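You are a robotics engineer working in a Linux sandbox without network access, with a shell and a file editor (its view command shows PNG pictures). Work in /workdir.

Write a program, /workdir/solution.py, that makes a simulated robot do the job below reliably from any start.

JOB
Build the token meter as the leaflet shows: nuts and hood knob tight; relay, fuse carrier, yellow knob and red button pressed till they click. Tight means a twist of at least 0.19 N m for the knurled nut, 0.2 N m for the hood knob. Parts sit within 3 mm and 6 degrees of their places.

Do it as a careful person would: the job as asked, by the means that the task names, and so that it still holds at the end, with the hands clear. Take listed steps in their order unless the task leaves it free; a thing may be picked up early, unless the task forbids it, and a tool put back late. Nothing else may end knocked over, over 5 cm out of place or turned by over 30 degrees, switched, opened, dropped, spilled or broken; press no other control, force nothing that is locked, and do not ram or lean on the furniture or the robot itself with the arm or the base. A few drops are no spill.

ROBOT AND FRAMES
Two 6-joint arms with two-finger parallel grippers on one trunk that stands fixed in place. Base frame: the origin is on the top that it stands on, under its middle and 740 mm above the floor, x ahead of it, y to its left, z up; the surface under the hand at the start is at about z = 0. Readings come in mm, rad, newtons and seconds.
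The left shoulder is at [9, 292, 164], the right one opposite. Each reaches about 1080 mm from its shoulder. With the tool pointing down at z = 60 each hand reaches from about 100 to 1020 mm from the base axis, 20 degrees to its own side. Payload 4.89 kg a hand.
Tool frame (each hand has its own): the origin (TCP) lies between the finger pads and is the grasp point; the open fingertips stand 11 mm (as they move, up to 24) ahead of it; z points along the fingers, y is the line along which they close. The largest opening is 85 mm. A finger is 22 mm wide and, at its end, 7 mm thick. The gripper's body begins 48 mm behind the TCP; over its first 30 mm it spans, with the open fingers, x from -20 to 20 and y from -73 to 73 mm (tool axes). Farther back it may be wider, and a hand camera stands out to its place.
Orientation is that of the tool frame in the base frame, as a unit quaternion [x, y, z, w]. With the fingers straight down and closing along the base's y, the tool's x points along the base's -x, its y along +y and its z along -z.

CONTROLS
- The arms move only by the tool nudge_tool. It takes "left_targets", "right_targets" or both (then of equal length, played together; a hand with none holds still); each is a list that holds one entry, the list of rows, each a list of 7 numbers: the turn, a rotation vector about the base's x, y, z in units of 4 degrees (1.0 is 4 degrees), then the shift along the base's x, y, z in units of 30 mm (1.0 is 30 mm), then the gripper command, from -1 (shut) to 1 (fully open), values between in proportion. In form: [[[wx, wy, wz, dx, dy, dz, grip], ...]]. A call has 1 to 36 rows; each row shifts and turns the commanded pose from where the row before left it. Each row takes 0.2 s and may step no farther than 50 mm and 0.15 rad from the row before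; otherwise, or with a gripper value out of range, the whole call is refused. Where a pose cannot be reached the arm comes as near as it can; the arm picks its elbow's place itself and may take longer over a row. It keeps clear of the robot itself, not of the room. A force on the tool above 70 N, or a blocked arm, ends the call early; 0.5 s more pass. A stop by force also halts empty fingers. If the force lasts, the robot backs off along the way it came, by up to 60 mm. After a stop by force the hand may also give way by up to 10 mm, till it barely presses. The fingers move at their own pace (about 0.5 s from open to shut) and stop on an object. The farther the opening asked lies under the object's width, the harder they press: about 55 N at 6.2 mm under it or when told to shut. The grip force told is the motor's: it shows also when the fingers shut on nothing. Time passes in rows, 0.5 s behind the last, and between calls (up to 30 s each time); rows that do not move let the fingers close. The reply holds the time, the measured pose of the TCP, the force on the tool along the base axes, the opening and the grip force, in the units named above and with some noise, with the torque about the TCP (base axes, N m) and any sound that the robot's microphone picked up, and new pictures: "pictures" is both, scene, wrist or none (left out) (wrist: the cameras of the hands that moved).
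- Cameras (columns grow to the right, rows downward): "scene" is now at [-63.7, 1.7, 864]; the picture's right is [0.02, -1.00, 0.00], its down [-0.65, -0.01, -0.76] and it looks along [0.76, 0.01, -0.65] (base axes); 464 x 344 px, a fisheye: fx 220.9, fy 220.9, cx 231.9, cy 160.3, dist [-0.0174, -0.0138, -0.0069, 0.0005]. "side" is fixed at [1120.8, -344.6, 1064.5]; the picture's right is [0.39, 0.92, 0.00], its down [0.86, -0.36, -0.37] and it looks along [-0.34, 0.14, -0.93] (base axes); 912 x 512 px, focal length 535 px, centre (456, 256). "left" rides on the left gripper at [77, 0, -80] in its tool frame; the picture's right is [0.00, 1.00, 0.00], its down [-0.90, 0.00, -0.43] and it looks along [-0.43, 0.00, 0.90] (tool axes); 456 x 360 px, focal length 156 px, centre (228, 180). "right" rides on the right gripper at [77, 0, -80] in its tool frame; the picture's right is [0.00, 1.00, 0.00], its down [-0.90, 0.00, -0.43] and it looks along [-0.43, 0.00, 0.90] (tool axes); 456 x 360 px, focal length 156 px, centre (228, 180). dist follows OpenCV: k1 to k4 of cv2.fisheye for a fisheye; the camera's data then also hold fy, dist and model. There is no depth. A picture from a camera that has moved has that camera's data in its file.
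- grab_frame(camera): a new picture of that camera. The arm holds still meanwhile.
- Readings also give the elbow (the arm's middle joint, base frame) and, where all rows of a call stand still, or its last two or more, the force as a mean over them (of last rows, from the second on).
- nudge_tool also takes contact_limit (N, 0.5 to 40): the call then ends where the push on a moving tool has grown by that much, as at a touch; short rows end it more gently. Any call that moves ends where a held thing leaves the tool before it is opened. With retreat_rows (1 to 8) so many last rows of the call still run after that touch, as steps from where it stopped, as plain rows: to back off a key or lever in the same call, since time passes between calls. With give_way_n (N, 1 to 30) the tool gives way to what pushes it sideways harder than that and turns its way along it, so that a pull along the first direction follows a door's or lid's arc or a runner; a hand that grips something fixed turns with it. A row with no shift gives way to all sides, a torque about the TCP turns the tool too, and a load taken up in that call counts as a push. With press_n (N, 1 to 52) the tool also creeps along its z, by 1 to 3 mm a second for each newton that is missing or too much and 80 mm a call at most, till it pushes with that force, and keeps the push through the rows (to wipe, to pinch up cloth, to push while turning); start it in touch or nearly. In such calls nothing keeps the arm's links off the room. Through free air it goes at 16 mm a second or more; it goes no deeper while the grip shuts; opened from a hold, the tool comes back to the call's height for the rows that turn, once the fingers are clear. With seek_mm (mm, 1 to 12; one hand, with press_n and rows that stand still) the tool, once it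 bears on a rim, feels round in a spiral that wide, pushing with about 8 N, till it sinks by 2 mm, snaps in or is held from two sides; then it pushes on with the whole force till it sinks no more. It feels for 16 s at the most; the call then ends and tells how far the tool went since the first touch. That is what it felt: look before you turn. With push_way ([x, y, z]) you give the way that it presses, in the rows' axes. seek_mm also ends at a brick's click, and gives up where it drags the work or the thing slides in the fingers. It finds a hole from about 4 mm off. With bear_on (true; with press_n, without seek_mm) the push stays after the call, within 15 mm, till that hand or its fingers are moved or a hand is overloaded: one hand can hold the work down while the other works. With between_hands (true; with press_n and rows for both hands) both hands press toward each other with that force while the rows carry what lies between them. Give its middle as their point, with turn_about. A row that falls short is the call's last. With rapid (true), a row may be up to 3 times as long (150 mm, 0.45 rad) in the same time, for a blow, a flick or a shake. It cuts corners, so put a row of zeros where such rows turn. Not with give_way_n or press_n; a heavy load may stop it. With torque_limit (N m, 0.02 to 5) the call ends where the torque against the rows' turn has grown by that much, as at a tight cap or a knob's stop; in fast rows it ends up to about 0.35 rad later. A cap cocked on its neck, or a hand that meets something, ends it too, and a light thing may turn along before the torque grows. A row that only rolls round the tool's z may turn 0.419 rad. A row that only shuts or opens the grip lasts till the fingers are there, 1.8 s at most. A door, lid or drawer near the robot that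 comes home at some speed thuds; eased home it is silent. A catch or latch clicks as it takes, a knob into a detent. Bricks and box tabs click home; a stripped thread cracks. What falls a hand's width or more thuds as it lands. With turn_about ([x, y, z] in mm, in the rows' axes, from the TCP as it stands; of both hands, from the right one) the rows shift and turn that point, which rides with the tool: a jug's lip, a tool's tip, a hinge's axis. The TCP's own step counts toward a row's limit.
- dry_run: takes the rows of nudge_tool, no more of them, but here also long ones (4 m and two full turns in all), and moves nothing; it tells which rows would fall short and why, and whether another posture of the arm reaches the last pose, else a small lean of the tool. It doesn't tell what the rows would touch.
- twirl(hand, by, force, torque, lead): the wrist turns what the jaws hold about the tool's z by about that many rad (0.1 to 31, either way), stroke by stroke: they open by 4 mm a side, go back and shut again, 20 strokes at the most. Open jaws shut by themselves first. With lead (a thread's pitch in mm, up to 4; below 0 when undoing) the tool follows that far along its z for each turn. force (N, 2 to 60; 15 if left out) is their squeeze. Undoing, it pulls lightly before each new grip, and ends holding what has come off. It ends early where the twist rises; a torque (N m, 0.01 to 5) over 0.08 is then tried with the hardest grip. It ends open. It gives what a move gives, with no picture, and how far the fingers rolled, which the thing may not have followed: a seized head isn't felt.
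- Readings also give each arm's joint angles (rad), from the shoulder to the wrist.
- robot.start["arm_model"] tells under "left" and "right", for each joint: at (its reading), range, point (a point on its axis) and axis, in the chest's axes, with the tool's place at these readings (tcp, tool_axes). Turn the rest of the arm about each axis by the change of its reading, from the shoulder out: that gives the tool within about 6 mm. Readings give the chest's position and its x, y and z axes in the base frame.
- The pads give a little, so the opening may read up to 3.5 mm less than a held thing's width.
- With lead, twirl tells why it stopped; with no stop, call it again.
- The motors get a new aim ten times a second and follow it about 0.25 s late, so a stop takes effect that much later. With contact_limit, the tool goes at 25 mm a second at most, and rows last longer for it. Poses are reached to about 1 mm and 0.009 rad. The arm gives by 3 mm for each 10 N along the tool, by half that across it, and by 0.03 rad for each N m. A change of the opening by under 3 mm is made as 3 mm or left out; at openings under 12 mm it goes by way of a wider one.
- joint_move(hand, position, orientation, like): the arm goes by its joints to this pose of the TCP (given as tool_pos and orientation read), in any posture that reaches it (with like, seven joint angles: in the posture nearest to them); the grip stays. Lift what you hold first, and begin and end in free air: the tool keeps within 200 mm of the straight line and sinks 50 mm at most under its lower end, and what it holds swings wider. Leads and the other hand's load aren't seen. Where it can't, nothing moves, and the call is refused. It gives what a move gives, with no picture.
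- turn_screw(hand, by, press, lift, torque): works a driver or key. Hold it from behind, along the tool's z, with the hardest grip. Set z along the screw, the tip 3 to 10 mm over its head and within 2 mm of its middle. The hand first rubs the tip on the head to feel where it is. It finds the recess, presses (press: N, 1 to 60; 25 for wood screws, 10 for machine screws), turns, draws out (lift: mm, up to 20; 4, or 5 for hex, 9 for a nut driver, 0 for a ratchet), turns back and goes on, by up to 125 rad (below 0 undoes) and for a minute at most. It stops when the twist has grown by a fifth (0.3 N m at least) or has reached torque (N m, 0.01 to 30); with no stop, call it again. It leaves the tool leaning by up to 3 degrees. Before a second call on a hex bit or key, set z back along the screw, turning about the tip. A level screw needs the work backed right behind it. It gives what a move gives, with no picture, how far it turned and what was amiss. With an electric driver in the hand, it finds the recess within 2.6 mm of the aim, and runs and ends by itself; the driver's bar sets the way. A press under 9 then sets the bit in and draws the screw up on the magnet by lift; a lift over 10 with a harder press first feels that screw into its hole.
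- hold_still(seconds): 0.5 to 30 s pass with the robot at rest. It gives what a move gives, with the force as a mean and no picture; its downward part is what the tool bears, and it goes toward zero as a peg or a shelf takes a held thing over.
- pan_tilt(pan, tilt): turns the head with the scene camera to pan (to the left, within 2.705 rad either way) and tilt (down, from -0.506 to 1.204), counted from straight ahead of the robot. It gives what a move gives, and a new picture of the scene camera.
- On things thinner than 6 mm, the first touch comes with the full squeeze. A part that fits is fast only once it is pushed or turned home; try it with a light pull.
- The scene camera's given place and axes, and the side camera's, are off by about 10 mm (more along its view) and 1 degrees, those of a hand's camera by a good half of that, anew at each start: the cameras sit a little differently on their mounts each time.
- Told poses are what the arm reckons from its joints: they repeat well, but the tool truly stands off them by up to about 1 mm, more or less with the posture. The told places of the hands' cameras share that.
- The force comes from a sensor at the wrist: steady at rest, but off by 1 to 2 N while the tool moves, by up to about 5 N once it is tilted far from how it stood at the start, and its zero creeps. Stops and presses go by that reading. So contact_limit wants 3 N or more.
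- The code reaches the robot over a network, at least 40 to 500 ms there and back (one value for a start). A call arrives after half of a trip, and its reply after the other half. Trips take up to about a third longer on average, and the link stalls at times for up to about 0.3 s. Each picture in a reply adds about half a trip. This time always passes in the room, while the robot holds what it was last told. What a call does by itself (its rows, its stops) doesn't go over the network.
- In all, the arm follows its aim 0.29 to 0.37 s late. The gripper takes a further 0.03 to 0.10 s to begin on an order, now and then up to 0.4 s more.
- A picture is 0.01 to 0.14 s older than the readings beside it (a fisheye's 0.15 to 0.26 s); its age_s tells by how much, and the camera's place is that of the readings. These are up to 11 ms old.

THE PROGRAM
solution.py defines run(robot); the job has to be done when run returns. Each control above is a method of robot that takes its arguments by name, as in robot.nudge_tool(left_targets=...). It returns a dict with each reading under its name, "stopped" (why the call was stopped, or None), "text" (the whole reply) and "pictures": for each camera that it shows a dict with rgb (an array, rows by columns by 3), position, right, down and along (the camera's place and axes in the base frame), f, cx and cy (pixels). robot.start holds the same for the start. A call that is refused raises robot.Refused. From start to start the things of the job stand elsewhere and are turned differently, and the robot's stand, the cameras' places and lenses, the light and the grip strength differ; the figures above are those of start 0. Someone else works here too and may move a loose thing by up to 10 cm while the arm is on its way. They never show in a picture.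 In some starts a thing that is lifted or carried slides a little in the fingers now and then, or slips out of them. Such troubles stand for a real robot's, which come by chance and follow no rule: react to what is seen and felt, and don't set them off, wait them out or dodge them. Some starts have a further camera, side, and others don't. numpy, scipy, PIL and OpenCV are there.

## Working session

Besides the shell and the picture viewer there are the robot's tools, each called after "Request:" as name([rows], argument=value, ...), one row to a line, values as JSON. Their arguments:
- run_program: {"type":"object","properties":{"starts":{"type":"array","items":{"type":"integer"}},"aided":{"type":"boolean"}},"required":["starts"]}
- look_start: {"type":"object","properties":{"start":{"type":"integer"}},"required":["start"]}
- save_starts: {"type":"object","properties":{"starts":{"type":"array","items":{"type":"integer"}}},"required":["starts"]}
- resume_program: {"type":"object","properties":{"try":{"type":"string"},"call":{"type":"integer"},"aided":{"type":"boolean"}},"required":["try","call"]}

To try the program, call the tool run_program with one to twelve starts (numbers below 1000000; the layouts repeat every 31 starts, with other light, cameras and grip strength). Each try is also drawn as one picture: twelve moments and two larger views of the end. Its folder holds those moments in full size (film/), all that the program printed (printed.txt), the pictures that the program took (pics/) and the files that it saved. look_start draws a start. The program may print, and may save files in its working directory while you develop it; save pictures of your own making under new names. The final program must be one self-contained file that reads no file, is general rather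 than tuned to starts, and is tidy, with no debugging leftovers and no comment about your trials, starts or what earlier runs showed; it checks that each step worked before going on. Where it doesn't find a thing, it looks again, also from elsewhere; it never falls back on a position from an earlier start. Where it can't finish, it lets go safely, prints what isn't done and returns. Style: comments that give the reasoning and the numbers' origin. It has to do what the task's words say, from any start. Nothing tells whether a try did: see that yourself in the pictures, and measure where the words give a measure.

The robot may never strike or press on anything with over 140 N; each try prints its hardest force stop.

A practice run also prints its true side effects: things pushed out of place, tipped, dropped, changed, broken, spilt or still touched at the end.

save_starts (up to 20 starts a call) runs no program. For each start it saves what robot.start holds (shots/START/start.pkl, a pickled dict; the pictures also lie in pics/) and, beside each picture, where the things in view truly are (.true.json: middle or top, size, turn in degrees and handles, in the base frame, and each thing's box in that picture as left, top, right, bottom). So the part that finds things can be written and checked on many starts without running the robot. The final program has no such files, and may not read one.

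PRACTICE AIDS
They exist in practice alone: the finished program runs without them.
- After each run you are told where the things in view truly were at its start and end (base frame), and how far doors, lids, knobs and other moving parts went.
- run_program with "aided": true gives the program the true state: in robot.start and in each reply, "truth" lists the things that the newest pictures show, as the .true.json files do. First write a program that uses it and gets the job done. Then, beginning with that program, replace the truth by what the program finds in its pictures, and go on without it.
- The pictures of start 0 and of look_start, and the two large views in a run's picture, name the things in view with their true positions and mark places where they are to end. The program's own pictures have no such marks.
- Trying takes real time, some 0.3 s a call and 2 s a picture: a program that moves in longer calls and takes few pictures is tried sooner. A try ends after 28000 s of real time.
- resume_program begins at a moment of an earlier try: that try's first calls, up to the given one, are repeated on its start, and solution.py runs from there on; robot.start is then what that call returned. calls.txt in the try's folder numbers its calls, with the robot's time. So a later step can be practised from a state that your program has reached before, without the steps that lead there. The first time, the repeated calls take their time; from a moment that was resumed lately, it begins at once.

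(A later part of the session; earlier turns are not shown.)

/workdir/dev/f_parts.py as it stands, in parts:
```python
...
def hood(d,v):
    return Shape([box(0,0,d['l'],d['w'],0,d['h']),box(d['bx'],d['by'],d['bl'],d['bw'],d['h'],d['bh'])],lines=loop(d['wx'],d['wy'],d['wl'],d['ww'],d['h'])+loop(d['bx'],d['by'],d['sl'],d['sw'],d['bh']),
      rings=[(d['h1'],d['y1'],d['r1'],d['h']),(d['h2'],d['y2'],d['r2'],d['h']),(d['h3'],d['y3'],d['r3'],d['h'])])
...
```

Request:
run_program(starts=[0,1,2,4,5,6,7,8,9,10,11,12], aided=true)

```text
start 0: the program ran to its end; ended at 1528 s after 381 calls; force stops 2, the hardest at 70 N; side effects: none; picture: runs/016_start0/film.png
truly, at the start (base frame, mm): timer board middle [723.0, -383.0, 13.0], turned 101.0 degrees; transformer middle [847.0, -331.0, 16.0], turned 103.0 degrees; token track middle [899.0, -547.0, 12.0], turned 51.0 degrees; gauge rail middle [930.0, -172.0, 6.0], turned -4.0 degrees; round magnet middle [943.0, -371.0, 9.0], turned 0.0 degrees; track cover middle [970.0, -89.0, 9.0], turned 89.0 degrees; cash cup middle [717.0, -526.0, 20.0], turned -177.0 degrees; meter hood middle [830.0, 85.0, 41.0], turned -3.0 degrees; relay middle [913.0, -449.0, 10.0], turned -85.0 degrees; fuse carrier middle [831.0, -405.0, 6.0], turned -115.0 degrees; knurled nut middle [665.0, -10.0, 8.0], turned -143.0 degrees; knurled nut middle [632.0, -134.0, 8.0], turned 57.0 degrees; hood knob middle [828.0, 209.0, 9.0], turned 165.0 degrees; minutes knob middle [601.0, -546.0, 9.0], turned 175.0 degrees; return button middle [742.0, 229.0, 9.0], turned -81.0 degrees; meter leaflet middle [486.0, -231.0, 133.0], turned 86.0 degrees
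truly, at the end (base frame, mm): timer board middle [741.0, -221.0, 29.0], turned 90.0 degrees; transformer middle [823.0, -241.0, 24.0], turned -90.0 degrees; token track middle [743.0, -96.0, 20.0], turned 90.0 degrees; gauge rail middle [755.0, -103.0, 26.0], turned 89.0 degrees; round magnet middle [735.0, -84.0, 22.0], turned 90.0 degrees; track cover middle [743.0, -95.0, 41.0], turned 90.0 degrees; cash cup middle [719.0, -528.0, 20.0], turned -176.0 degrees; meter hood middle [781.0, -151.0, 49.0], turned 90.0 degrees; relay middle [823.0, -196.0, 24.0], turned -91.0 degrees; fuse carrier middle [823.0, -159.0, 23.0], turned -91.0 degrees; knurled nut middle [751.0, -136.0, 44.0], turned -142.0 degrees; knurled nut middle [734.0, -56.0, 44.0], turned 121.0 degrees; hood knob middle [781.0, -176.0, 78.0], turned 86.0 degrees; minutes knob middle [781.0, -239.0, 80.0], turned 89.0 degrees; return button middle [784.0, -51.0, 79.0], turned 104.0 degrees; meter back plate middle [781.0, -151.0, 42.0], turned 90.0 degrees

start 1: the program ran to its end; ended at 1145 s after 321 calls; force stops 1, the hardest at 84 N; side effects: none; picture: runs/016_start1/film.png
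truly, at the start (base frame, mm): timer board middle [600.0, -607.0, 13.0], turned -33.0 degrees; transformer middle [735.0, -441.0, 16.0], turned -1.0 degrees; token track middle [952.0, -261.0, 12.0], turned -56.0 degrees; gauge rail middle [803.0, -448.0, 6.0], turned 98.0 degrees; round magnet middle [642.0, -170.0, 9.0], turned 35.0 degrees; track cover middle [952.0, -164.0, 9.0], turned 172.0 degrees; cash cup middle [772.0, -705.0, 20.0], turned -115.0 degrees; meter hood middle [700.0, 128.0, 41.0], turned 42.0 degrees; relay middle [933.0, -518.0, 10.0], turned 160.0 degrees; fuse carrier middle [860.0, -530.0, 6.0], turned -71.0 degrees; knurled nut middle [870.0, 177.0, 8.0], turned -179.0 degrees; knurled nut middle [891.0, 43.0, 8.0], turned -81.0 degrees; hood knob middle [913.0, -8.0, 9.0], turned 38.0 degrees; minutes knob middle [787.0, -581.0, 9.0], turned -49.0 degrees; return button middle [986.0, -99.0, 9.0], turned 167.0 degrees; meter leaflet middle [484.0, -291.0, 133.0], turned 81.0 degrees
truly, at the end (base frame, mm): timer board middle [744.0, -320.0, 29.0], turned 91.0 degrees; transformer middle [826.0, -340.0, 24.0], turned -89.0 degrees; token track middle [745.0, -196.0, 20.0], turned 90.0 degrees; gauge rail middle [757.0, -204.0, 26.0], turned 91.0 degrees; round magnet middle [736.0, -185.0, 22.0], turned 92.0 degrees; track cover middle [746.0, -196.0, 41.0], turned 90.0 degrees; cash cup middle [825.0, -188.0, 28.0], turned 89.0 degrees; meter hood middle [700.0, 128.0, 41.0], turned 42.0 degrees; relay middle [826.0, -295.0, 24.0], turned -89.0 degrees; fuse carrier middle [826.0, -258.0, 23.0], turned -89.0 degrees; knurled nut middle [754.0, -236.0, 45.0], turned -134.0 degrees; knurled nut middle [737.0, -156.0, 43.0],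 turned 77.0 degrees; hood knob middle [913.0, -8.0, 9.0], turned 38.0 degrees; minutes knob middle [787.0, -581.0, 9.0], turned -49.0 degrees; return button middle [986.0, -99.0, 9.0], turned 167.0 degrees; meter back plate middle [784.0, -250.0, 42.0], turned 90.0 degrees
step 11 Trouble('too many tries')

start 2: the program ran to its end; ended at 1748 s after 447 calls; force stops 1, the hardest at 83 N; side effects: none; picture: runs/016_start2/film.png
truly, at the start (base frame, mm): timer board middle [812.0, -546.0, 13.0], turned -149.0 degrees; transformer middle [669.0, -593.0, 16.0], turned -37.0 degrees; token track middle [902.0, -409.0, 12.0], turned 68.0 degrees; gauge rail middle [637.0, -230.0, 6.0], turned -136.0 degrees; round magnet middle [1002.0, 35.0, 9.0], turned -119.0 degrees; track cover middle [922.0, -61.0, 9.0], turned 105.0 degrees; cash cup middle [815.0, -675.0, 20.0], turned 81.0 degrees; meter hood middle [631.0, 173.0, 41.0], turned -60.0 degrees; relay middle [685.0, -381.0, 10.0], turned -149.0 degrees; fuse carrier middle [914.0, -187.0, 6.0], turned 11.0 degrees; knurled nut middle [967.0, 150.0, 8.0], turned 38.0 degrees; knurled nut middle [860.0, 10.0, 8.0], turned 91.0 degrees; hood knob middle [929.0, 202.0, 9.0], turned -17.0 degrees; minutes knob middle [916.0, -287.0, 9.0], turned 51.0 degrees; return button middle [801.0, 130.0, 9.0], turned -91.0 degrees; meter leaflet middle [473.0, -225.0, 133.0], turned 88.0 degrees
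truly, at the end (base frame, mm): timer board middle [744.0, -270.0, 29.0], turned 90.0 degrees; transformer middle [826.0, -290.0, 24.0], turned -90.0 degrees; token track middle [746.0, -145.0, 20.0], turned 90.0 degrees; gauge rail middle [758.0, -152.0, 26.0], turned 90.0 degrees; round magnet middle [738.0, -133.0, 22.0], turned 89.0 degrees; track cover middle [746.0, -146.0, 41.0], turned 90.0 degrees; cash cup middle [825.0, -138.0, 28.0], turned 90.0 degrees; meter hood middle [784.0, -200.0, 49.0], turned 90.0 degrees; relay middle [826.0, -245.0, 24.0], turned -90.0 degrees; fuse carrier middle [826.0, -208.0, 23.0], turned -90.0 degrees; knurled nut middle [754.0, -185.0, 45.0], turned -139.0 degrees; knurled nut middle [737.0, -105.0, 43.0], turned 75.0 degrees; hood knob middle [784.0, -225.0, 78.0], turned 86.0 degrees; minutes knob middle [784.0, -288.0, 80.0], turned 89.0 degrees; return button middle [786.0, -100.0, 80.0], turned 88.0 degrees; meter back plate middle [784.0, -200.0, 42.0], turned 90.0 degrees

start 4: the program ran to its end; ended at 1652 s after 415 calls; force stops 0; side effects: none; picture: runs/016_start4/film.png
truly, at the start (base frame, mm): timer board middle [754.0, -533.0, 13.0], turned -113.0 degrees; transformer middle [856.0, -520.0, 16.0], turned -101.0 degrees; token track middle [975.0, -260.0, 12.0], turned 29.0 degrees; gauge rail middle [796.0, -319.0, 6.0], turned 89.0 degrees; round magnet middle [749.0, 56.0, 9.0], turned -144.0 degrees; track cover middle [969.0, -117.0, 9.0], turned -154.0 degrees; cash cup middle [906.0, -365.0, 20.0], turned 98.0 degrees; meter hood middle [831.0, 240.0, 41.0], turned 89.0 degrees; relay middle [704.0, -349.0, 10.0], turned -82.0 degrees; fuse carrier middle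 [670.0, -153.0, 6.0], turned 169.0 degrees; knurled nut middle [972.0, 22.0, 8.0], turned 73.0 degrees; knurled nut middle [984.0, 155.0, 8.0], turned -133.0 degrees; hood knob middle [702.0, 24.0, 9.0], turned 148.0 degrees; minutes knob middle [851.0, -375.0, 9.0], turned 90.0 degrees; return button middle [939.0, 311.0, 9.0], turned 73.0 degrees; meter leaflet middle [490.0, -244.0, 133.0], turned 89.0 degrees
truly, at the end (base frame, mm): timer board middle [743.0, -220.0, 29.0], turned 90.0 degrees; transformer middle [824.0, -240.0, 24.0], turned -90.0 degrees; token track middle [744.0, -96.0, 20.0], turned 90.0 degrees; gauge rail middle [756.0, -103.0, 25.0], turned 90.0 degrees; round magnet middle [734.0, -83.0, 22.0], turned 90.0 degrees; track cover middle [744.0, -95.0, 41.0], turned 90.0 degrees; cash cup middle [825.0, -88.0, 28.0], turned 90.0 degrees; meter hood middle [782.0, -150.0, 49.0], turned 90.0 degrees; relay middle [824.0, -195.0, 24.0], turned -90.0 degrees; fuse carrier middle [824.0, -158.0, 23.0], turned -90.0 degrees; knurled nut middle [752.0, -135.0, 43.0], turned 77.0 degrees; knurled nut middle [736.0, -55.0, 44.0], turned -22.0 degrees; hood knob middle [782.0, -175.0, 78.0], turned 86.0 degrees; minutes knob middle [782.0, -238.0, 80.0], turned 90.0 degrees; return button middle [785.0, -50.0, 80.0], turned 89.0 degrees; meter back plate middle [782.0, -150.0, 42.0], turned 90.0 degrees

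start 5: the program ran to its end; ended at 1621 s after 409 calls; force stops 0; side effects: none; picture: runs/016_start5/film.png
truly, at the start (base frame, mm): timer board middle [692.0, -493.0, 13.0], turned 67.0 degrees; transformer middle [875.0, -503.0, 16.0], turned 163.0 degrees; token track middle [786.0, -480.0, 12.0], turned 101.0 degrees; gauge rail middle [924.0, -87.0, 6.0], turned -162.0 degrees; round magnet middle [923.0, -460.0, 9.0], turned -178.0 degrees; track cover middle [943.0, -297.0, 9.0], turned -11.0 degrees; cash cup middle [877.0, -616.0, 20.0], turned 129.0 degrees; meter hood middle [726.0, 26.0, 41.0], turned -101.0 degrees; relay middle [951.0, -505.0, 10.0], turned 80.0 degrees; fuse carrier middle [636.0, -314.0, 6.0], turned 33.0 degrees; knurled nut middle [640.0, -240.0, 8.0], turned 119.0 degrees; knurled nut middle [917.0, 14.0, 8.0], turned -44.0 degrees; hood knob middle [861.0, 43.0, 9.0], turned -147.0 degrees; minutes knob middle [670.0, -599.0, 9.0], turned -118.0 degrees; return button middle [969.0, -138.0, 9.0], turned -113.0 degrees; meter leaflet middle [490.0, -274.0, 133.0], turned 94.0 degrees
truly, at the end (base frame, mm): timer board middle [692.0, -493.0, 13.0], turned 67.0 degrees; transformer middle [827.0, -340.0, 24.0], turned -89.0 degrees; token track middle [746.0, -197.0, 20.0], turned 90.0 degrees; gauge rail middle [757.0, -204.0, 26.0], turned 90.0 degrees; round magnet middle [737.0, -184.0, 22.0], turned 90.0 degrees; track cover middle [747.0, -197.0, 41.0], turned 90.0 degrees; cash cup middle [826.0, -188.0, 28.0], turned 91.0 degrees; meter hood middle [785.0, -250.0, 49.0], turned 90.0 degrees; relay middle [827.0, -295.0, 24.0], turned -90.0 degrees; fuse carrier middle [827.0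, -258.0, 23.0], turned -90.0 degrees; knurled nut middle [755.0, -236.0, 45.0], turned -156.0 degrees; knurled nut middle [738.0, -156.0, 44.0], turned 166.0 degrees; hood knob middle [785.0, -275.0, 78.0], turned 84.0 degrees; minutes knob middle [785.0, -338.0, 80.0], turned 89.0 degrees; return button middle [787.0, -150.0, 80.0], turned 89.0 degrees; meter back plate middle [785.0, -250.0, 42.0], turned 90.0 degrees
step 1 Trouble('the right hand was stopped on its way: stopped in row 4 (righ

start 6: the program ran to its end; ended at 1605 s after 397 calls; force stops 0; side effects: none; picture: runs/016_start6/film.png
truly, at the start (base frame, mm): timer board middle [922.0, -349.0, 13.0], turned 179.0 degrees; transformer middle [813.0, -549.0, 16.0], turned 62.0 degrees; token track middle [792.0, -331.0, 12.0], turned 17.0 degrees; gauge rail middle [905.0, -192.0, 6.0], turned -125.0 degrees; round magnet middle [1003.0, -229.0, 9.0], turned 47.0 degrees; track cover middle [979.0, 51.0, 9.0], turned -75.0 degrees; cash cup middle [916.0, -549.0, 20.0], turned 82.0 degrees; meter hood middle [692.0, 220.0, 41.0], turned -17.0 degrees; relay middle [983.0, -451.0, 10.0], turned -180.0 degrees; fuse carrier middle [666.0, -186.0, 6.0], turned 47.0 degrees; knurled nut middle [991.0, -42.0, 8.0], turned -76.0 degrees; knurled nut middle [873.0, 66.0, 8.0], turned -157.0 degrees; hood knob middle [643.0, -88.0, 9.0], turned -84.0 degrees; minutes knob middle [658.0, -347.0, 9.0], turned -119.0 degrees; return button middle [917.0, 237.0, 9.0], turned 16.0 degrees; meter leaflet middle [501.0, -237.0, 133.0], turned 89.0 degrees
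truly, at the end (base frame, mm): timer board middle [744.0, -220.0, 29.0], turned 90.0 degrees; transformer middle [825.0, -240.0, 24.0], turned 91.0 degrees; token track middle [745.0, -95.0, 20.0], turned 90.0 degrees; gauge rail middle [757.0, -101.0, 25.0], turned 90.0 degrees; round magnet middle [735.0, -83.0, 22.0], turned 90.0 degrees; track cover middle [744.0, -95.0, 41.0], turned 90.0 degrees; cash cup middle [824.0, -89.0, 28.0], turned 90.0 degrees; meter hood middle [783.0, -150.0, 49.0], turned 90.0 degrees; relay middle [825.0, -195.0, 24.0], turned -90.0 degrees; fuse carrier middle [825.0, -158.0, 23.0], turned -90.0 degrees; knurled nut middle [753.0, -135.0, 43.0], turned 84.0 degrees; knurled nut middle [737.0, -55.0, 43.0], turned 75.0 degrees; hood knob middle [783.0, -175.0, 78.0], turned -178.0 degrees; minutes knob middle [783.0, -238.0, 80.0], turned 90.0 degrees; return button middle [786.0, -50.0, 80.0], turned 90.0 degrees; meter back plate middle [783.0, -150.0, 42.0], turned 90.0 degrees

start 7: the program ran to its end; ended at 368 s after 119 calls; force stops 1, the hardest at 70 N; side effects: tm fuse is still touched; picture: runs/016_start7/film.png
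truly, at the start (base frame, mm): timer board middle [732.0, -498.0, 13.0], turned -29.0 degrees; transformer middle [935.0, -358.0, 16.0], turned -31.0 degrees; token track middle [917.0, -588.0, 12.0], turned -66.0 degrees; gauge rail middle [975.0, -89.0, 6.0], turned -157.0 degrees; round magnet middle [927.0, -116.0, 9.0], turned 32.0 degrees; track cover middle [956.0, 44.0, 9.0], turned 88.0 degrees; cash cup middle [668.0, -607.0, 20.0], turned -122.0 degrees; meter hood middle [720.0, 125.0, 41.0], turned -59.0 degrees; relay middle [637.0, -514.0, 10.0], turned -59.0 degrees; fuse carrier middle [762.0, -359.0, 6.0], turned 66.0 degrees; knurled nut middle [894.0, 254.0, 8.0], turned -52.0 degrees; knurled nut middle [949.0, -296.0, 8.0], turned -6.0 degrees; hood knob middle [917.0, 158.0, 9.0], turned 31.0 degrees; minutes knob middle [715.0, -363.0, 9.0], turned 95.0 degrees; return button middle [899.0, 111.0, 9.0], turned -167.0 degrees; meter leaflet middle [474.0, -277.0, 133.0], turned 84.0 degrees
truly, at the end (base frame, mm): timer board middle [743.0, -283.0, 32.0], turned 91.0 degrees; transformer middle [821.0, -302.0, 32.0], turned -90.0 degrees; token track middle [917.0, -588.0, 12.0], turned -66.0 degrees; gauge rail middle [975.0, -89.0, 6.0], turned -157.0 degrees; round magnet middle [927.0, -116.0, 9.0], turned 32.0 degrees; track cover middle [956.0, 44.0, 9.0], turned 88.0 degrees; cash cup middle [668.0, -607.0, 20.0], turned -122.0 degrees; meter hood middle [720.0, 125.0, 41.0], turned -59.0 degrees; relay middle [827.0, -266.0, 30.0], turned -90.0 degrees; fuse carrier middle [821.0, -401.0, 6.0], turned 154.0 degrees; knurled nut middle [894.0, 254.0, 8.0], turned -52.0 degrees; knurled nut middle [949.0, -296.0, 8.0], turned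 -6.0 degrees; hood knob middle [917.0, 158.0, 9.0], turned 31.0 degrees; minutes knob middle [715.0, -363.0, 9.0], turned 95.0 degrees; return button middle [899.0, 111.0, 9.0], turned -167.0 degrees; meter back plate middle [785.0, -200.0, 42.0], turned 90.0 degrees
step 3 Trouble('the right hand was stopped on its way: stopped in row 17 (rig

start 8: the program ran to its end; ended at 1551 s after 414 calls; force stops 0; side effects: none; picture: runs/016_start8/film.png
truly, at the start (base frame, mm): timer board middle [603.0, -594.0, 13.0], turned -157.0 degrees; transformer middle [815.0, -710.0, 16.0], turned -85.0 degrees; token track middle [775.0, -512.0, 12.0], turned -158.0 degrees; gauge rail middle [890.0, -701.0, 6.0], turned 1.0 degrees; round magnet middle [925.0, -410.0, 9.0], turned -37.0 degrees; track cover middle [843.0, -82.0, 9.0], turned -178.0 degrees; cash cup middle [955.0, -516.0, 20.0], turned -113.0 degrees; meter hood middle [682.0, 75.0, 41.0], turned 180.0 degrees; relay middle [809.0, -408.0, 10.0], turned 179.0 degrees; fuse carrier middle [901.0, -601.0, 6.0], turned -137.0 degrees; knurled nut middle [947.0, -213.0, 8.0], turned -146.0 degrees; knurled nut middle [837.0, -11.0, 8.0], turned 155.0 degrees; hood knob middle [910.0, 65.0, 9.0], turned 138.0 degrees; minutes knob middle [632.0, -351.0, 9.0], turned -1.0 degrees; return button middle [886.0, 229.0, 9.0], turned -172.0 degrees; meter leaflet middle [473.0, -254.0, 133.0], turned 85.0 degrees
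truly, at the end (base frame, mm): timer board middle [741.0, -321.0, 29.0], turned 90.0 degrees; transformer middle [823.0, -341.0, 24.0], turned -90.0 degrees; token track middle [745.0, -196.0, 20.0], turned 89.0 degrees; gauge rail middle [756.0, -203.0, 26.0], turned 90.0 degrees; round magnet middle [734.0, -184.0, 25.0], turned 155.0 degrees; track cover middle [745.0, -195.0, 42.0], turned 90.0 degrees; cash cup middle [825.0, -189.0, 28.0], turned 90.0 degrees; meter hood middle [782.0, -251.0, 49.0], turned 90.0 degrees; relay middle [823.0, -296.0, 24.0], turned -90.0 degrees; fuse carrier middle [824.0, -259.0, 23.0], turned -89.0 degrees; knurled nut middle [752.0, -236.0, 45.0], turned 36.0 degrees; knurled nut middle [737.0, -156.0, 45.0], turned 67.0 degrees; hood knob middle [782.0, -276.0, 78.0], turned 82.0 degrees; minutes knob middle [781.0, -339.0, 80.0], turned 90.0 degrees; return button middle [786.0, -151.0, 80.0], turned 91.0 degrees; meter back plate middle [782.0, -251.0, 42.0], turned 90.0 degrees

start 9: the program ran to its end; ended at 1230 s after 361 calls; force stops 1, the hardest at 72 N; side effects: none; picture: runs/016_start9/film.png
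truly, at the start (base frame, mm): timer board middle [689.0, -338.0, 13.0], turned 168.0 degrees; transformer middle [644.0, -512.0, 16.0], turned 161.0 degrees; token track middle [853.0, -354.0, 12.0], turned -99.0 degrees; gauge rail middle [676.0, -431.0, 6.0], turned 132.0 degrees; round magnet middle [879.0, 90.0, 9.0], turned -70.0 degrees; track cover middle [910.0, -111.0, 9.0], turned 84.0 degrees; cash cup middle [743.0, -430.0, 20.0], turned -105.0 degrees; meter hood middle [632.0, 224.0, 41.0], turned -61.0 degrees; relay middle [912.0, -250.0, 10.0], turned 78.0 degrees; fuse carrier middle [800.0, -545.0, 6.0], turned 94.0 degrees; knurled nut middle [656.0, -186.0, 8.0], turned 46.0 degrees; knurled nut middle [952.0, 263.0, 8.0], turned -95.0 degrees; hood knob middle [807.0, 89.0, 9.0], turned -80.0 degrees; minutes knob middle [941.0, -404.0, 9.0], turned -152.0 degrees; return button middle [893.0, -24.0, 9.0], turned 171.0 degrees; meter leaflet middle [515.0, -234.0, 133.0], turned 88.0 degrees
truly, at the end (base frame, mm): timer board middle [746.0, -197.0, 29.0], turned 91.0 degrees; transformer middle [827.0, -215.0, 24.0], turned -89.0 degrees; token track middle [745.0, -72.0, 20.0], turned 91.0 degrees; gauge rail middle [757.0, -79.0, 26.0], turned 92.0 degrees; round magnet middle [736.0, -59.0, 27.0], turned 9.0 degrees; track cover middle [745.0, -71.0, 42.0], turned 91.0 degrees; cash cup middle [826.0, -86.0, 33.0], turned 91.0 degrees; meter hood middle [795.0, -156.0, 73.0], turned 89.0 degrees; relay middle [827.0, -170.0, 24.0], turned -88.0 degrees; fuse carrier middle [826.0, -134.0, 23.0], turned -89.0 degrees; knurled nut middle [754.0, -112.0, 44.0], turned -148.0 degrees; knurled nut middle [736.0, -32.0, 48.0], turned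 48.0 degrees; hood knob middle [791.0, -192.0, 99.0], turned -141.0 degrees; minutes knob middle [941.0, -404.0, 9.0], turned -152.0 degrees; return button middle [893.0, -24.0, 9.0], turned 171.0 degrees; meter back plate middle [784.0, -126.0, 42.0], turned 91.0 degrees
step 13 Trouble('too many tries')

start 10: the program ran to its end; ended at 1420 s after 364 calls; force stops 1, the hardest at 70 N; side effects: none; picture: runs/016_start10/film.png
truly, at the start (base frame, mm): timer board middle [857.0, -577.0, 13.0], turned -132.0 degrees; transformer middle [758.0, -595.0, 16.0], turned -90.0 degrees; token track middle [900.0, -322.0, 12.0], turned -1.0 degrees; gauge rail middle [720.0, -340.0, 6.0], turned 13.0 degrees; round magnet middle [750.0, -454.0, 9.0], turned -48.0 degrees; track cover middle [952.0, -200.0, 9.0], turned -120.0 degrees; cash cup middle [893.0, -449.0, 20.0], turned -57.0 degrees; meter hood middle [620.0, 229.0, 41.0], turned -44.0 degrees; relay middle [775.0, -336.0, 10.0], turned -48.0 degrees; fuse carrier middle [666.0, -50.0, 6.0], turned 39.0 degrees; knurled nut middle [914.0, 30.0, 8.0], turned 100.0 degrees; knurled nut middle [844.0, 5.0, 8.0], turned -9.0 degrees; hood knob middle [796.0, 28.0, 9.0], turned -12.0 degrees; minutes knob middle [805.0, -412.0, 9.0], turned 74.0 degrees; return button middle [863.0, 107.0, 9.0], turned 40.0 degrees; meter leaflet middle [525.0, -208.0, 133.0], turned 88.0 degrees
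truly, at the end (base frame, mm): timer board middle [744.0, -220.0, 29.0], turned 90.0 degrees; transformer middle [826.0, -240.0, 24.0], turned -90.0 degrees; token track middle [746.0, -95.0, 20.0], turned 90.0 degrees; gauge rail middle [758.0, -102.0, 26.0], turned 90.0 degrees; round magnet middle [737.0, -83.0, 22.0], turned 92.0 degrees; track cover middle [746.0, -96.0, 41.0], turned 90.0 degrees; cash cup middle [825.0, -88.0, 28.0], turned 90.0 degrees; meter hood middle [783.0, -150.0, 49.0], turned 90.0 degrees; relay middle [826.0, -195.0, 24.0], turned -90.0 degrees; fuse carrier middle [826.0, -158.0, 23.0], turned -90.0 degrees; knurled nut middle [754.0, -135.0, 44.0], turned 40.0 degrees; knurled nut middle [738.0, -55.0, 47.0], turned -129.0 degrees; hood knob middle [784.0, -175.0, 78.0], turned 86.0 degrees; minutes knob middle [784.0, -238.0, 80.0], turned 91.0 degrees; return button middle [787.0, -50.0, 80.0], turned 91.0 degrees; meter back plate middle [784.0, -150.0, 42.0], turned 90.0 degrees

start 11: the program ran to its end; ended at 1563 s after 355 calls; force stops 0; side effects: none; picture: runs/016_start11/film.png
truly, at the start (base frame, mm): timer board middle [736.0, -360.0, 13.0], turned 56.0 degrees; transformer middle [961.0, -523.0, 16.0], turned -175.0 degrees; token track middle [849.0, -368.0, 12.0], turned -95.0 degrees; gauge rail middle [921.0, -375.0, 6.0], turned -153.0 degrees; round magnet middle [974.0, -425.0, 9.0], turned -22.0 degrees; track cover middle [938.0, -102.0, 9.0], turned -73.0 degrees; cash cup middle [843.0, -488.0, 20.0], turned 19.0 degrees; meter hood middle [661.0, 172.0, 41.0], turned 175.0 degrees; relay middle [975.0, -367.0, 10.0], turned 84.0 degrees; fuse carrier middle [957.0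, -285.0, 6.0], turned -154.0 degrees; knurled nut middle [905.0, -246.0, 8.0], turned -163.0 degrees; knurled nut middle [746.0, 21.0, 8.0], turned -42.0 degrees; hood knob middle [881.0, 289.0, 9.0], turned 166.0 degrees; minutes knob middle [729.0, -562.0, 9.0], turned -4.0 degrees; return button middle [959.0, -8.0, 9.0], turned -162.0 degrees; meter leaflet middle [571.0, -222.0, 133.0], turned 93.0 degrees
truly, at the end (base frame, mm): timer board middle [745.0, -222.0, 29.0], turned 91.0 degrees; transformer middle [826.0, -241.0, 24.0], turned -89.0 degrees; token track middle [848.0, -374.0, 12.0], turned -116.0 degrees; gauge rail middle [756.0, -104.0, 14.0], turned 91.0 degrees; round magnet middle [734.0, -83.0, 17.0], turned 81.0 degrees; track cover middle [746.0, -97.0, 34.0], turned 91.0 degrees; cash cup middle [825.0, -89.0, 28.0], turned 90.0 degrees; meter hood middle [783.0, -151.0, 49.0], turned 91.0 degrees; relay middle [691.0, -457.0, 13.0], turned 179.0 degrees; fuse carrier middle [825.0, -159.0, 23.0], turned -89.0 degrees; knurled nut middle [753.0, -136.0, 43.0], turned 90.0 degrees; knurled nut middle [736.0, -57.0, 40.0], turned -124.0 degrees; hood knob middle [784.0, -176.0, 78.0], turned 86.0 degrees; minutes knob middle [784.0, -239.0, 80.0], turned 91.0 degrees; return button middle [785.0, -51.0, 80.0], turned 90.0 degrees; meter back plate middle [783.0, -151.0, 42.0], turned 91.0 degrees
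step 2 Trouble('the right hand was stopped on its way: stopped in row 24 (rig
step 4 Trouble('the right hand was stopped on its way: stopped in row 5 (righ

start 12: the program ran to its end; ended at 1526 s after 404 calls; force stops 1, the hardest at 71 N; side effects: none; picture: runs/016_start12/film.png
truly, at the start (base frame, mm): timer board middle [777.0, -482.0, 13.0], turned -22.0 degrees; transformer middle [985.0, -278.0, 16.0], turned 104.0 degrees; token track middle [668.0, -470.0, 12.0], turned -91.0 degrees; gauge rail middle [925.0, -375.0, 6.0], turned 41.0 degrees; round magnet middle [844.0, -410.0, 9.0], turned -50.0 degrees; track cover middle [930.0, 26.0, 9.0], turned 132.0 degrees; cash cup middle [877.0, -623.0, 20.0], turned -163.0 degrees; meter hood middle [669.0, 162.0, 41.0], turned -171.0 degrees; relay middle [927.0, -287.0, 10.0], turned -89.0 degrees; fuse carrier middle [926.0, -209.0, 6.0], turned 140.0 degrees; knurled nut middle [651.0, -115.0, 8.0], turned 93.0 degrees; knurled nut middle [657.0, -53.0, 8.0], turned 5.0 degrees; hood knob middle [936.0, 115.0, 9.0], turned -131.0 degrees; minutes knob middle [657.0, -259.0, 9.0], turned 61.0 degrees; return button middle [884.0, 136.0, 9.0], turned -137.0 degrees; meter leaflet middle [490.0, -223.0, 133.0], turned 91.0 degrees
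truly, at the end (base frame, mm): timer board middle [745.0, -220.0, 29.0], turned 90.0 degrees; transformer middle [827.0, -241.0, 24.0], turned -90.0 degrees; token track middle [746.0, -96.0, 20.0], turned 89.0 degrees; gauge rail middle [758.0, -104.0, 26.0], turned 89.0 degrees; round magnet middle [737.0, -85.0, 22.0], turned 91.0 degrees; track cover middle [745.0, -95.0, 41.0], turned 90.0 degrees; cash cup middle [826.0, -89.0, 28.0], turned 91.0 degrees; meter hood middle [785.0, -151.0, 48.0], turned 90.0 degrees; relay middle [827.0, -196.0, 24.0], turned -90.0 degrees; fuse carrier middle [826.0, -159.0, 23.0], turned -90.0 degrees; knurled nut middle [754.0, -136.0, 45.0], turned -140.0 degrees; knurled nut middle [738.0, -56.0, 44.0], turned 44.0 degrees; hood knob middle [785.0, -176.0, 78.0], turned 55.0 degrees; minutes knob middle [785.0, -239.0, 80.0], turned 16.0 degrees; return button middle [787.0, -51.0, 80.0], turned 91.0 degrees; meter back plate middle [784.0, -151.0, 42.0], turned 90.0 degrees
```

```bash
cd /workdir
for s in 0 1 2 4 5 6 7 8 9 10 11 12; do echo "== $s"; grep -E 'TROUBLE|MOVED|DROPPED|thud|force on the tool (rose|was|passed|above)|blocked' runs/016_start$s/log.txt | grep -v 'as much as' | cut -c1-210 | head -7;  grep -B1 -E ' sunk \[ ?([2-9]|[0-9][0-9]|1\.[5-9])' runs/016_start$s/log.txt | grep -v '^--' | paste - - | cut -c1-140; done
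```

```text
== 0
[229]     twirl r  {'hand': 'right', 'by': 25, 'force': 20, 'torque': 0.3, 'lead': 1.0} t 781.3 [756.3, -134.5, 72.9] F [1.2, 1.5, 0.0] gap 37.6 0.0 the force on the tool passed its limit at 70 N (the readings 
[250]     twirl r  {'hand': 'right', 'by': 25, 'force': 20, 'torque': 0.3, 'lead': 1.0} t 989.5 [734.8, -56.5, 76.5] F [0.8, 0.8, 0.8] gap 0.0 42.3 the force on the tool passed its limit at 70 N (the readings a
[53] in hand relay [-2.44 -0.19  1.11 -0.09  0.27 -0.05] 0.81	[53]    sunk [4.97] 0.69
[193] in hand track cover [-3.92 -0.77  3.91  0.41  0.18  0.12] 0.9	[193]    sunk [5.52] 0.81
[264] in hand cash cup [0.54 0.32 1.04 0.08 2.03 0.18] 0.11	[264]    sunk [1.62] 0.08
== 1
[286]     twirl r  {'hand': 'right', 'by': 25, 'force': 20, 'torque': 0.3, 'lead': 1.0} t 1043.1 [737.0, -155.0, 74.4] F [0.0, 0.4, 1.0] gap 0.0 44.7 the force on the tool passed its limit at 84 N (the readings
[312]     nudge r 3 {'pictures': 'wrist'} t 1133.0 [764.8, 102.3, 136.9] F [-0.4, 0.5, 0.4] gap 85.2 0.2 the arm was blocked (upper arm on something outside) 
[312] TROUBLE the right hand was stopped on its way: stopped in row 3 (right hand): the arm was blocked (upper arm on something outside); the commanded pose is now the measured one
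[314]     nudge r 3 {'pictures': 'wrist'} t 1135.8 [762.4, 101.5, 149.5] F [-0.3, 0.4, 0.7] gap 85.2 0.1 the arm was blocked (upper arm on something outside) 
[314] TROUBLE the right hand was stopped on its way: stopped in row 3 (right hand): the arm was blocked (upper arm on something outside); the commanded pose is now the measured one
[315]     nudge r 3 {'pictures': 'wrist'} t 1136.5 [762.7, 101.5, 150.4] F [-0.3, 0.6, 0.6] gap 85.2 0.1 the arm was blocked (upper arm on something outside) 
[315] TROUBLE the right hand was stopped on its way: stopped in row 1 (right hand): the arm was blocked (upper arm on something outside); the commanded pose is now the measured one
[198] in hand track cover [ 1.45  0.62 -0.41 -0.08 -0.99 -0.21] 0.71	[198]    sunk [2.67] 0.46
[234] in hand knurled nut [-0.22  0.35  1.74 -0.   -0.06 -0.  ] 0.8	[234]    sunk [1.53] 0.72
== 2
[161] TROUBLE the fingers closed to 23.6 mm on the magnet
[162] MOVED {'name': 'round magnet', 'centre': [990.0, 95.0, 9.0], 'size': [14.0, 14.0, 18.0], 'yaw': -117.0, 'tilt': 0, 'foot_top_z': [0.0, 18.0]} [999.32  35.61   8.9 ]
[274]     twirl r  {'hand': 'right', 'by': 25, 'force': 20, 'torque': 0.3, 'lead': 1.0} t 920.6 [757.0, -185.6, 71.7] F [-0.3, -1.0, 0.5] gap 37.2 0.1 the force on the tool passed its limit at 83 N (the reading
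[223] in hand track cover [ 1.64  0.62  3.66 -0.16  0.15 -0.19] 0.91	[223]    sunk [3.55] 0.67
[354] in hand hood knob [ 0.68  0.14  2.25 -0.03  0.73  0.  ] 0.29	[354]    sunk [3.03] 0.31
[389] in hand red button [-1.47 -0.05  4.78  0.02 -3.55  0.  ] 0.94	[389]    sunk [3.26] 0.67
== 4
[372] in hand red button [-1.48 -0.22  3.89 -0.05 -2.56  0.  ] 0.97	[372]    sunk [2.34] 0.66
== 5
[35] TROUBLE the right hand was stopped on its way: stopped in row 4 (right hand): the held thing left the tool; the commanded pose is now the measured one
[37] DROPPED [ 692.5 -493.1  148.8] [{'name': 'timer board', 'centre': [692.0, -493.0, 13.0], 'size': [80.0, 44.0, 26.0], 'yaw': 67.0, 'tilt': 0, 'foot_top_z': [0.0, 26.0]}]
[38] DROPPED [ 692.5 -493.1  148.8] [{'name': 'timer board', 'centre': [692.0, -493.0, 13.0], 'size': [80.0, 44.0, 26.0], 'yaw': 67.0, 'tilt': 0, 'foot_top_z': [0.0, 26.0]}]
[40] DROPPED [ 692.5 -493.1  148.8] [{'name': 'timer board', 'centre': [692.0, -493.0, 13.0], 'size': [80.0, 44.0, 26.0], 'yaw': 67.0, 'tilt': 0, 'foot_top_z': [0.0, 26.0]}]
== 6
[107] in hand fuse carrier [-0.77 -0.44  0.22  0.07  0.19 -0.21] 1.0	[107]    sunk [1.8] 0.92
== 7
[119]     nudge r 17 {'pictures': 'wrist'} t 367.4 [820.4, -401.2, 24.3] F [0.5, -0.7, 0.9] gap 24.0 52.8 the force on the tool passed its limit at 70 N (the readings are from after the stop) 
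[119] TROUBLE the right hand was stopped on its way: stopped in row 17 (right hand): the force on the tool passed its limit at 70 N (the readings are from after the stop); the commanded pose is now the measured
<run_path>.Trouble: the right hand was stopped on its way: stopped in row 17 (right hand): the force on the tool passed its limit at 70 N (the readings are from after the stop); the commanded pose is now the me
== 8
[51] in hand relay [ 0.83  0.43  0.63  0.21 -0.31 -0.14] 0.68	[51]    sunk [1.7] 0.56
== 9
[91] TROUBLE the right hand was stopped on its way: stopped in row 4 (right hand): the held thing left the tool; the commanded pose is now the measured one
[309]     nudge r 1  t 1021.0 [787.9, -121.7, 132.4] F [1.7, -3.4, 2.6] gap 30.8 50.5 the force on the tool passed its limit at 72 N (the readings are from after the stop) 
[354] TROUBLE the red button is not where it was
[355] MOVED {'name': 'return button', 'centre': [893.0, -24.0, 9.0], 'size': [18.0, 18.0, 18.0], 'yaw': 171.0, 'tilt': 0, 'foot_top_z': [0.0, 18.0]} [889.59 -16.82   9.  ]
[357] TROUBLE the red button is not where it was
[358] MOVED {'name': 'return button', 'centre': [893.0, -24.0, 9.0], 'size': [18.0, 18.0, 18.0], 'yaw': 171.0, 'tilt': 0, 'foot_top_z': [0.0, 18.0]} [889.06 -19.79   8.99]
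[360] TROUBLE the red button is not where it was
[66] in hand relay [-2.82  0.46  1.34 -0.02  0.21 -0.02] 0.74	[66]    sunk [5.64] 0.65
[153] in hand magnet [-0.59  0.05 -1.12 -0.02 -0.15 -0.  ] 0.51	[153]    sunk [2.63] 0.46
[254] in hand knurled nut [-0.95  0.31  4.1  -0.01 -0.14  0.  ] 0.66	[254]    sunk [2.49] 0.6
== 10
[233] MOVED {'name': 'hood knob', 'centre': [764.0, 119.0, 9.0], 'size': [27.0, 27.0, 18.0], 'yaw': -12.0, 'tilt': 0, 'foot_top_z': [0.0, 18.0]} [796.  28.   9.]
[262]     twirl r  {'hand': 'right', 'by': 25, 'force': 20, 'torque': 0.3, 'lead': 1.0} t 961.4 [737.4, -55.6, 72.0] F [0.0, 0.0, -0.1] gap 50.8 3.6 the force on the tool passed its limit at 70 N (the readings 
[324] in hand red button [-1.72 -0.3   3.68  0.06 -1.21 -0.  ] 0.9	[324]    sunk [1.5] 0.68
== 11
[56] TROUBLE the relay is not where it was
[57] MOVED {'name': 'relay', 'centre': [1012.0, -414.0, 10.0], 'size': [20.0, 26.0, 32.0], 'yaw': 81.0, 'tilt': 90, 'foot_top_z': [0.0, 20.0]} [ 975.77 -370.55   10.  ]
[65]     nudge r 29 {'pictures': 'wrist'} t 195.9 [730.6, -375.6, 143.5] F [0.5, -0.9, 1.4] gap 23.9 0.0 the held thing left the tool ['heard: thud']
[65] TROUBLE the right hand was stopped on its way: stopped in row 24 (right hand): the held thing left the tool; the commanded pose is now the measured one
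[67] DROPPED [ 730.6 -375.6  143.5] [{'name': 'relay', 'centre': [691.0, -457.0, 13.0], 'size': [20.0, 26.0, 32.0], 'yaw': 179.0, 'tilt': 90, 'foot_top_z': [0.0, 26.0]}]
[68] DROPPED [ 730.6 -375.6  143.5] [{'name': 'relay', 'centre': [691.0, -457.0, 13.0], 'size': [20.0, 26.0, 32.0], 'yaw': 179.0, 'tilt': 90, 'foot_top_z': [0.0, 26.0]}]
[70] DROPPED [ 730.6 -375.6  143.5] [{'name': 'relay', 'centre': [691.0, -457.0, 13.0], 'size': [20.0, 26.0, 32.0], 'yaw': 179.0, 'tilt': 90, 'foot_top_z': [0.0, 26.0]}]
[149] in hand magnet [-1.1  -0.16  2.36  0.07 -3.94  0.  ] 0.53	[149]    sunk [1.71] 0.46
[330] in hand red button [-2.59 -0.04  3.14 -0.02  1.98  0.  ] 0.6	[330]    sunk [1.67] 0.63
== 12
[62] TROUBLE the fingers closed to 42.5 mm on the relay
[63] MOVED {'name': 'relay', 'centre': [986.0, -289.0, 10.0], 'size': [20.0, 26.0, 32.0], 'yaw': -95.0, 'tilt': 90, 'foot_top_z': [0.0, 20.0]} [ 927.29 -287.15    9.95]
[256]     twirl r  {'hand': 'right', 'by': 25, 'force': 20, 'torque': 0.3, 'lead': 1.0} t 803.7 [756.8, -135.0, 71.3] F [-0.6, -0.7, 0.7] gap 37.1 0.0 the force on the tool passed its limit at 71 N (the reading
```

```bash
cd /workdir
f() { grep -E "^\[($2)\]" runs/016_start$1/log.txt | sed "s/{'pictures': 'wrist'}/P/; s/{'contact_limit': \(.\)}/C\1/; s/the force on the tool changed by as much as was asked/touch/; s/    nudge//" | cut -c1-150; echo; }
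f 5 '3[1-5]'; f 0 '26[0-4]'; f 9 '8[89]|9[01]'; f 7 '1|9|11[6-9]'; grep -E 'meter|plate' runs/016_start9/log.txt | cut -c1-90 | awk 'NR<5||NR>16' | head -12;  grep -A12 'in hand magnet' runs/016_start8/log.txt | grep -v nudge | tail -7 | cut -c1-150
```

```text
[31]  r 1  t 103.1 [692.8, -493.0, 75.5] F [-0.3, -1.2, 0.0] gap 51.2 0.0  
[31] settle 1 [ 0.05 -0.04  0.37] 0.29
[32]  r 21 C5 t 108.2 [692.8, -493.2, 35.8] F [0.0, -0.5, -0.1] gap 51.2 0.0  
[33]  r 2  t 109.8 [692.9, -493.3, 36.0] F [-0.1, -0.3, 4.6] gap 42.0 41.5  
[33] held [ 0.23  0.05 -0.87 -0.36  0.04 -0.14]
[34]  r 8  t 112.3 [692.5, -493.1, 75.3] F [0.4, -0.9, -0.8] gap 42.0 41.6  
[35]  r 19 P t 113.7 [692.5, -493.1, 148.8] F [0.2, -1.3, -0.2] gap 33.2 0.0 the held thing left the tool 
[35] TROUBLE the right hand was stopped on its way: stopped in row 4 (right hand): the held thing left the tool; the commanded pose is now the measure
[35] Traceback (most recent call last):

[260]  r 20 C5 t 1025.6 [716.3, -526.0, 35.9] F [0.5, 0.6, 0.3] gap 54.0 0.0  
[261]  r 2  t 1027.7 [716.3, -526.0, 36.1] F [0.8, 0.6, 0.4] gap 44.0 54.0  
[261] held [-0.08  0.32 -0.09  0.11 -0.35 -0.42]
[262]  r 8  t 1030.1 [716.4, -525.9, 75.8] F [0.9, 0.7, 0.5] gap 36.4 0.1 the held thing left the tool 
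[263]  r 36  t 1038.1 [787.7, -225.2, 160.0] F [1.2, -0.1, 0.7] gap 36.4 0.0  
[264]  r 20 P t 1043.0 [819.8, -89.3, 71.9] F [1.0, 0.7, 0.7] gap 36.4 0.1  
[264] in hand cash cup [0.54 0.32 1.04 0.08 2.03 0.18] 0.11
[264]    sunk [1.62] 0.08
[264] meter [ 0.57 -1.1   0.2  -0.34] 0.65 [ 781.18 -149.99    0.38    0.      0.     90.19]

[88]  r 9 P t 239.2 [891.1, -195.3, 75.5] F [-0.5, -0.3, 0.6] gap 85.2 0.0  
[88] meter [-0.09  0.15 -0.06 -0.06] 0.8 [ 784.17 -151.12   -0.31    0.      0.     90.58]
[88] fitted relay [-0.03  0.09  0.    0.01 -0.   -0.28] 0.89 [([827.0, -195.0, 24.0], -89.0, 0)]
[88] STEP 3 fuse carrier
[88] plan fuse carrier right 45 24.0 False [ 798.95 -530.04    6.     72.22  -67.34   72.22] [ 910. -220.    0.   -0.   -0.  -90.]
[89]  r 16 P t 243.5 [843.4, -530.0, 154.2] F [-0.2, -0.6, 0.0] gap 85.2 0.2  
[90]  r 26 P t 249.4 [806.7, -640.3, 15.2] F [-11.0, 11.4, 65.4] gap 85.7 3.5  
[90] refine fuse carrier [-0.32 -0.75  0.27 -0.28] 1.0
[91]  r 14 P t 250.6 [805.9, -641.0, 84.6] F [0.1, -2.8, -1.4] gap 54.4 0.1 the held thing left the tool 
[91] TROUBLE the right hand was stopped on its way: stopped in row 4 (right hand): the held thing left the tool; the commanded pose is now the measure
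[91] plan fuse carrier right 45 24.0 False [ 798.11 -529.78    5.72   72.41  -67.21   72.41] [ 910. -220.    0.   -0.   -0.  -90.]

[1]  r 3 P t 1.4 [474.8, -370.7, 400.1] F [0.4, 0.5, -1.0] gap 40.0 0.1  
[1] mount right [-7.37 -3.48  0.83  0.6   0.03  0.5 ] 0.74
[9]  r 10 P t 40.3 [741.0, -183.7, 140.4] F [0.0, 0.6, -0.1] gap 84.8 0.0  
[9] plate [-0.48  0.1  -0.42  0.07  0.07 -0.18 -0.75  0.97  0.03] 0.32
[9] STEP 0 transformer
[9] plan transformer right -10 30 False [ 935. -358.    0.    0.    0.  -31.] [ 910. -340.    0.    0.    0.  -60.]
[116]  r 18 C5 t 358.5 [761.0, -358.8, 23.8] F [0.0, 0.4, -0.3] gap 34.3 0.1  
[117]  r 2  t 360.6 [761.0, -358.8, 24.1] F [0.2, 0.3, -0.2] gap 24.0 52.8  
[117] held [ 1.86 -0.25 -0.44  0.22  0.03 -0.16]
[118]  r 8  t 363.1 [761.1, -359.0, 64.6] F [0.3, 0.4, -1.1] gap 24.0 52.3  
[119]  r 17 P t 367.4 [820.4, -401.2, 24.3] F [0.5, -0.7, 0.9] gap 24.0 52.8 the force on the tool passed its limit at 70 N (the readings are from aft
[119] TROUBLE the right hand was stopped on its way: stopped in row 17 (right hand): the force on the tool passed its limit at 70 N (the readings are 
[119] Traceback (most recent call last):

[9] plate [-0.03  0.38  0.13  0.05  0.01 -0.63 -1.21  0.17  0.65] 0.78
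[19] meter [ 0.53  1.1  -0.02 -0.19] 0.76 [ 783.72 -150.69   -0.19    0.      0.     90.62
[25] meter [-0.89 -0.11 -0.11 -0.03] 0.83 [ 783.84 -151.57   -0.22    0.      0.     90.51
[35] meter [ 1.58  0.53  0.09 -0.26] 0.64 [ 783.29 -149.99   -0.48    0.      0.     90.6 
[225] meter [-0.59 -0.49  0.08 -0.04] 0.76 [ 785.5  -151.02    0.13    0.      0.     90.6
[235] meter [0.35 0.91 0.03 0.16] 0.84 [ 784.59 -150.68    0.29    0.      0.     90.67]
[244] meter [0.06 0.07 0.06 0.09] 0.77 [ 784.52 -150.62    0.38    0.      0.     90.73]
[267] meter [-0.12 -0.31  0.1  -0.02] 0.74 [ 784.83 -150.74    0.36    0.      0.     90.8
[274] meter [-0.47 -0.    0.49  0.01] 0.35 [ 784.85 -151.21    0.37    0.      0.     91.3
[286] meter [-0.62  0.44  0.14 -0.2 ] 0.27 [ 784.42 -151.84    0.16    0.      0.     91.4
[297] meter [-0.08 -0.26  0.3   0.  ] 0.38 [ 784.68 -151.91    0.17    0.      0.     91.7
[340] meter [ 1.97  0.02  0.16 -0.  ] 0.12 [ 784.6  -149.94    0.17    0.      0.     91.9
[172] in hand magnet [-1.63  0.34  0.58 -0.06 -0.54  0.  ] 0.52
[172]    sunk [-4.72] 0.46
[172] meter [0.18 0.33 0.03 0.1 ] 0.73 [ 784.77 -249.3     0.26    0.      0.     90.81]
[174] settle 1 [ 0.38 -0.17  0.09] 0.44
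[175] lowered [ 0.38 -0.27  6.59]
[176] sought [ 3.18 -0.87  4.69] 0.77
[178] lowered again [ 2.78 -0.97  4.59]
```

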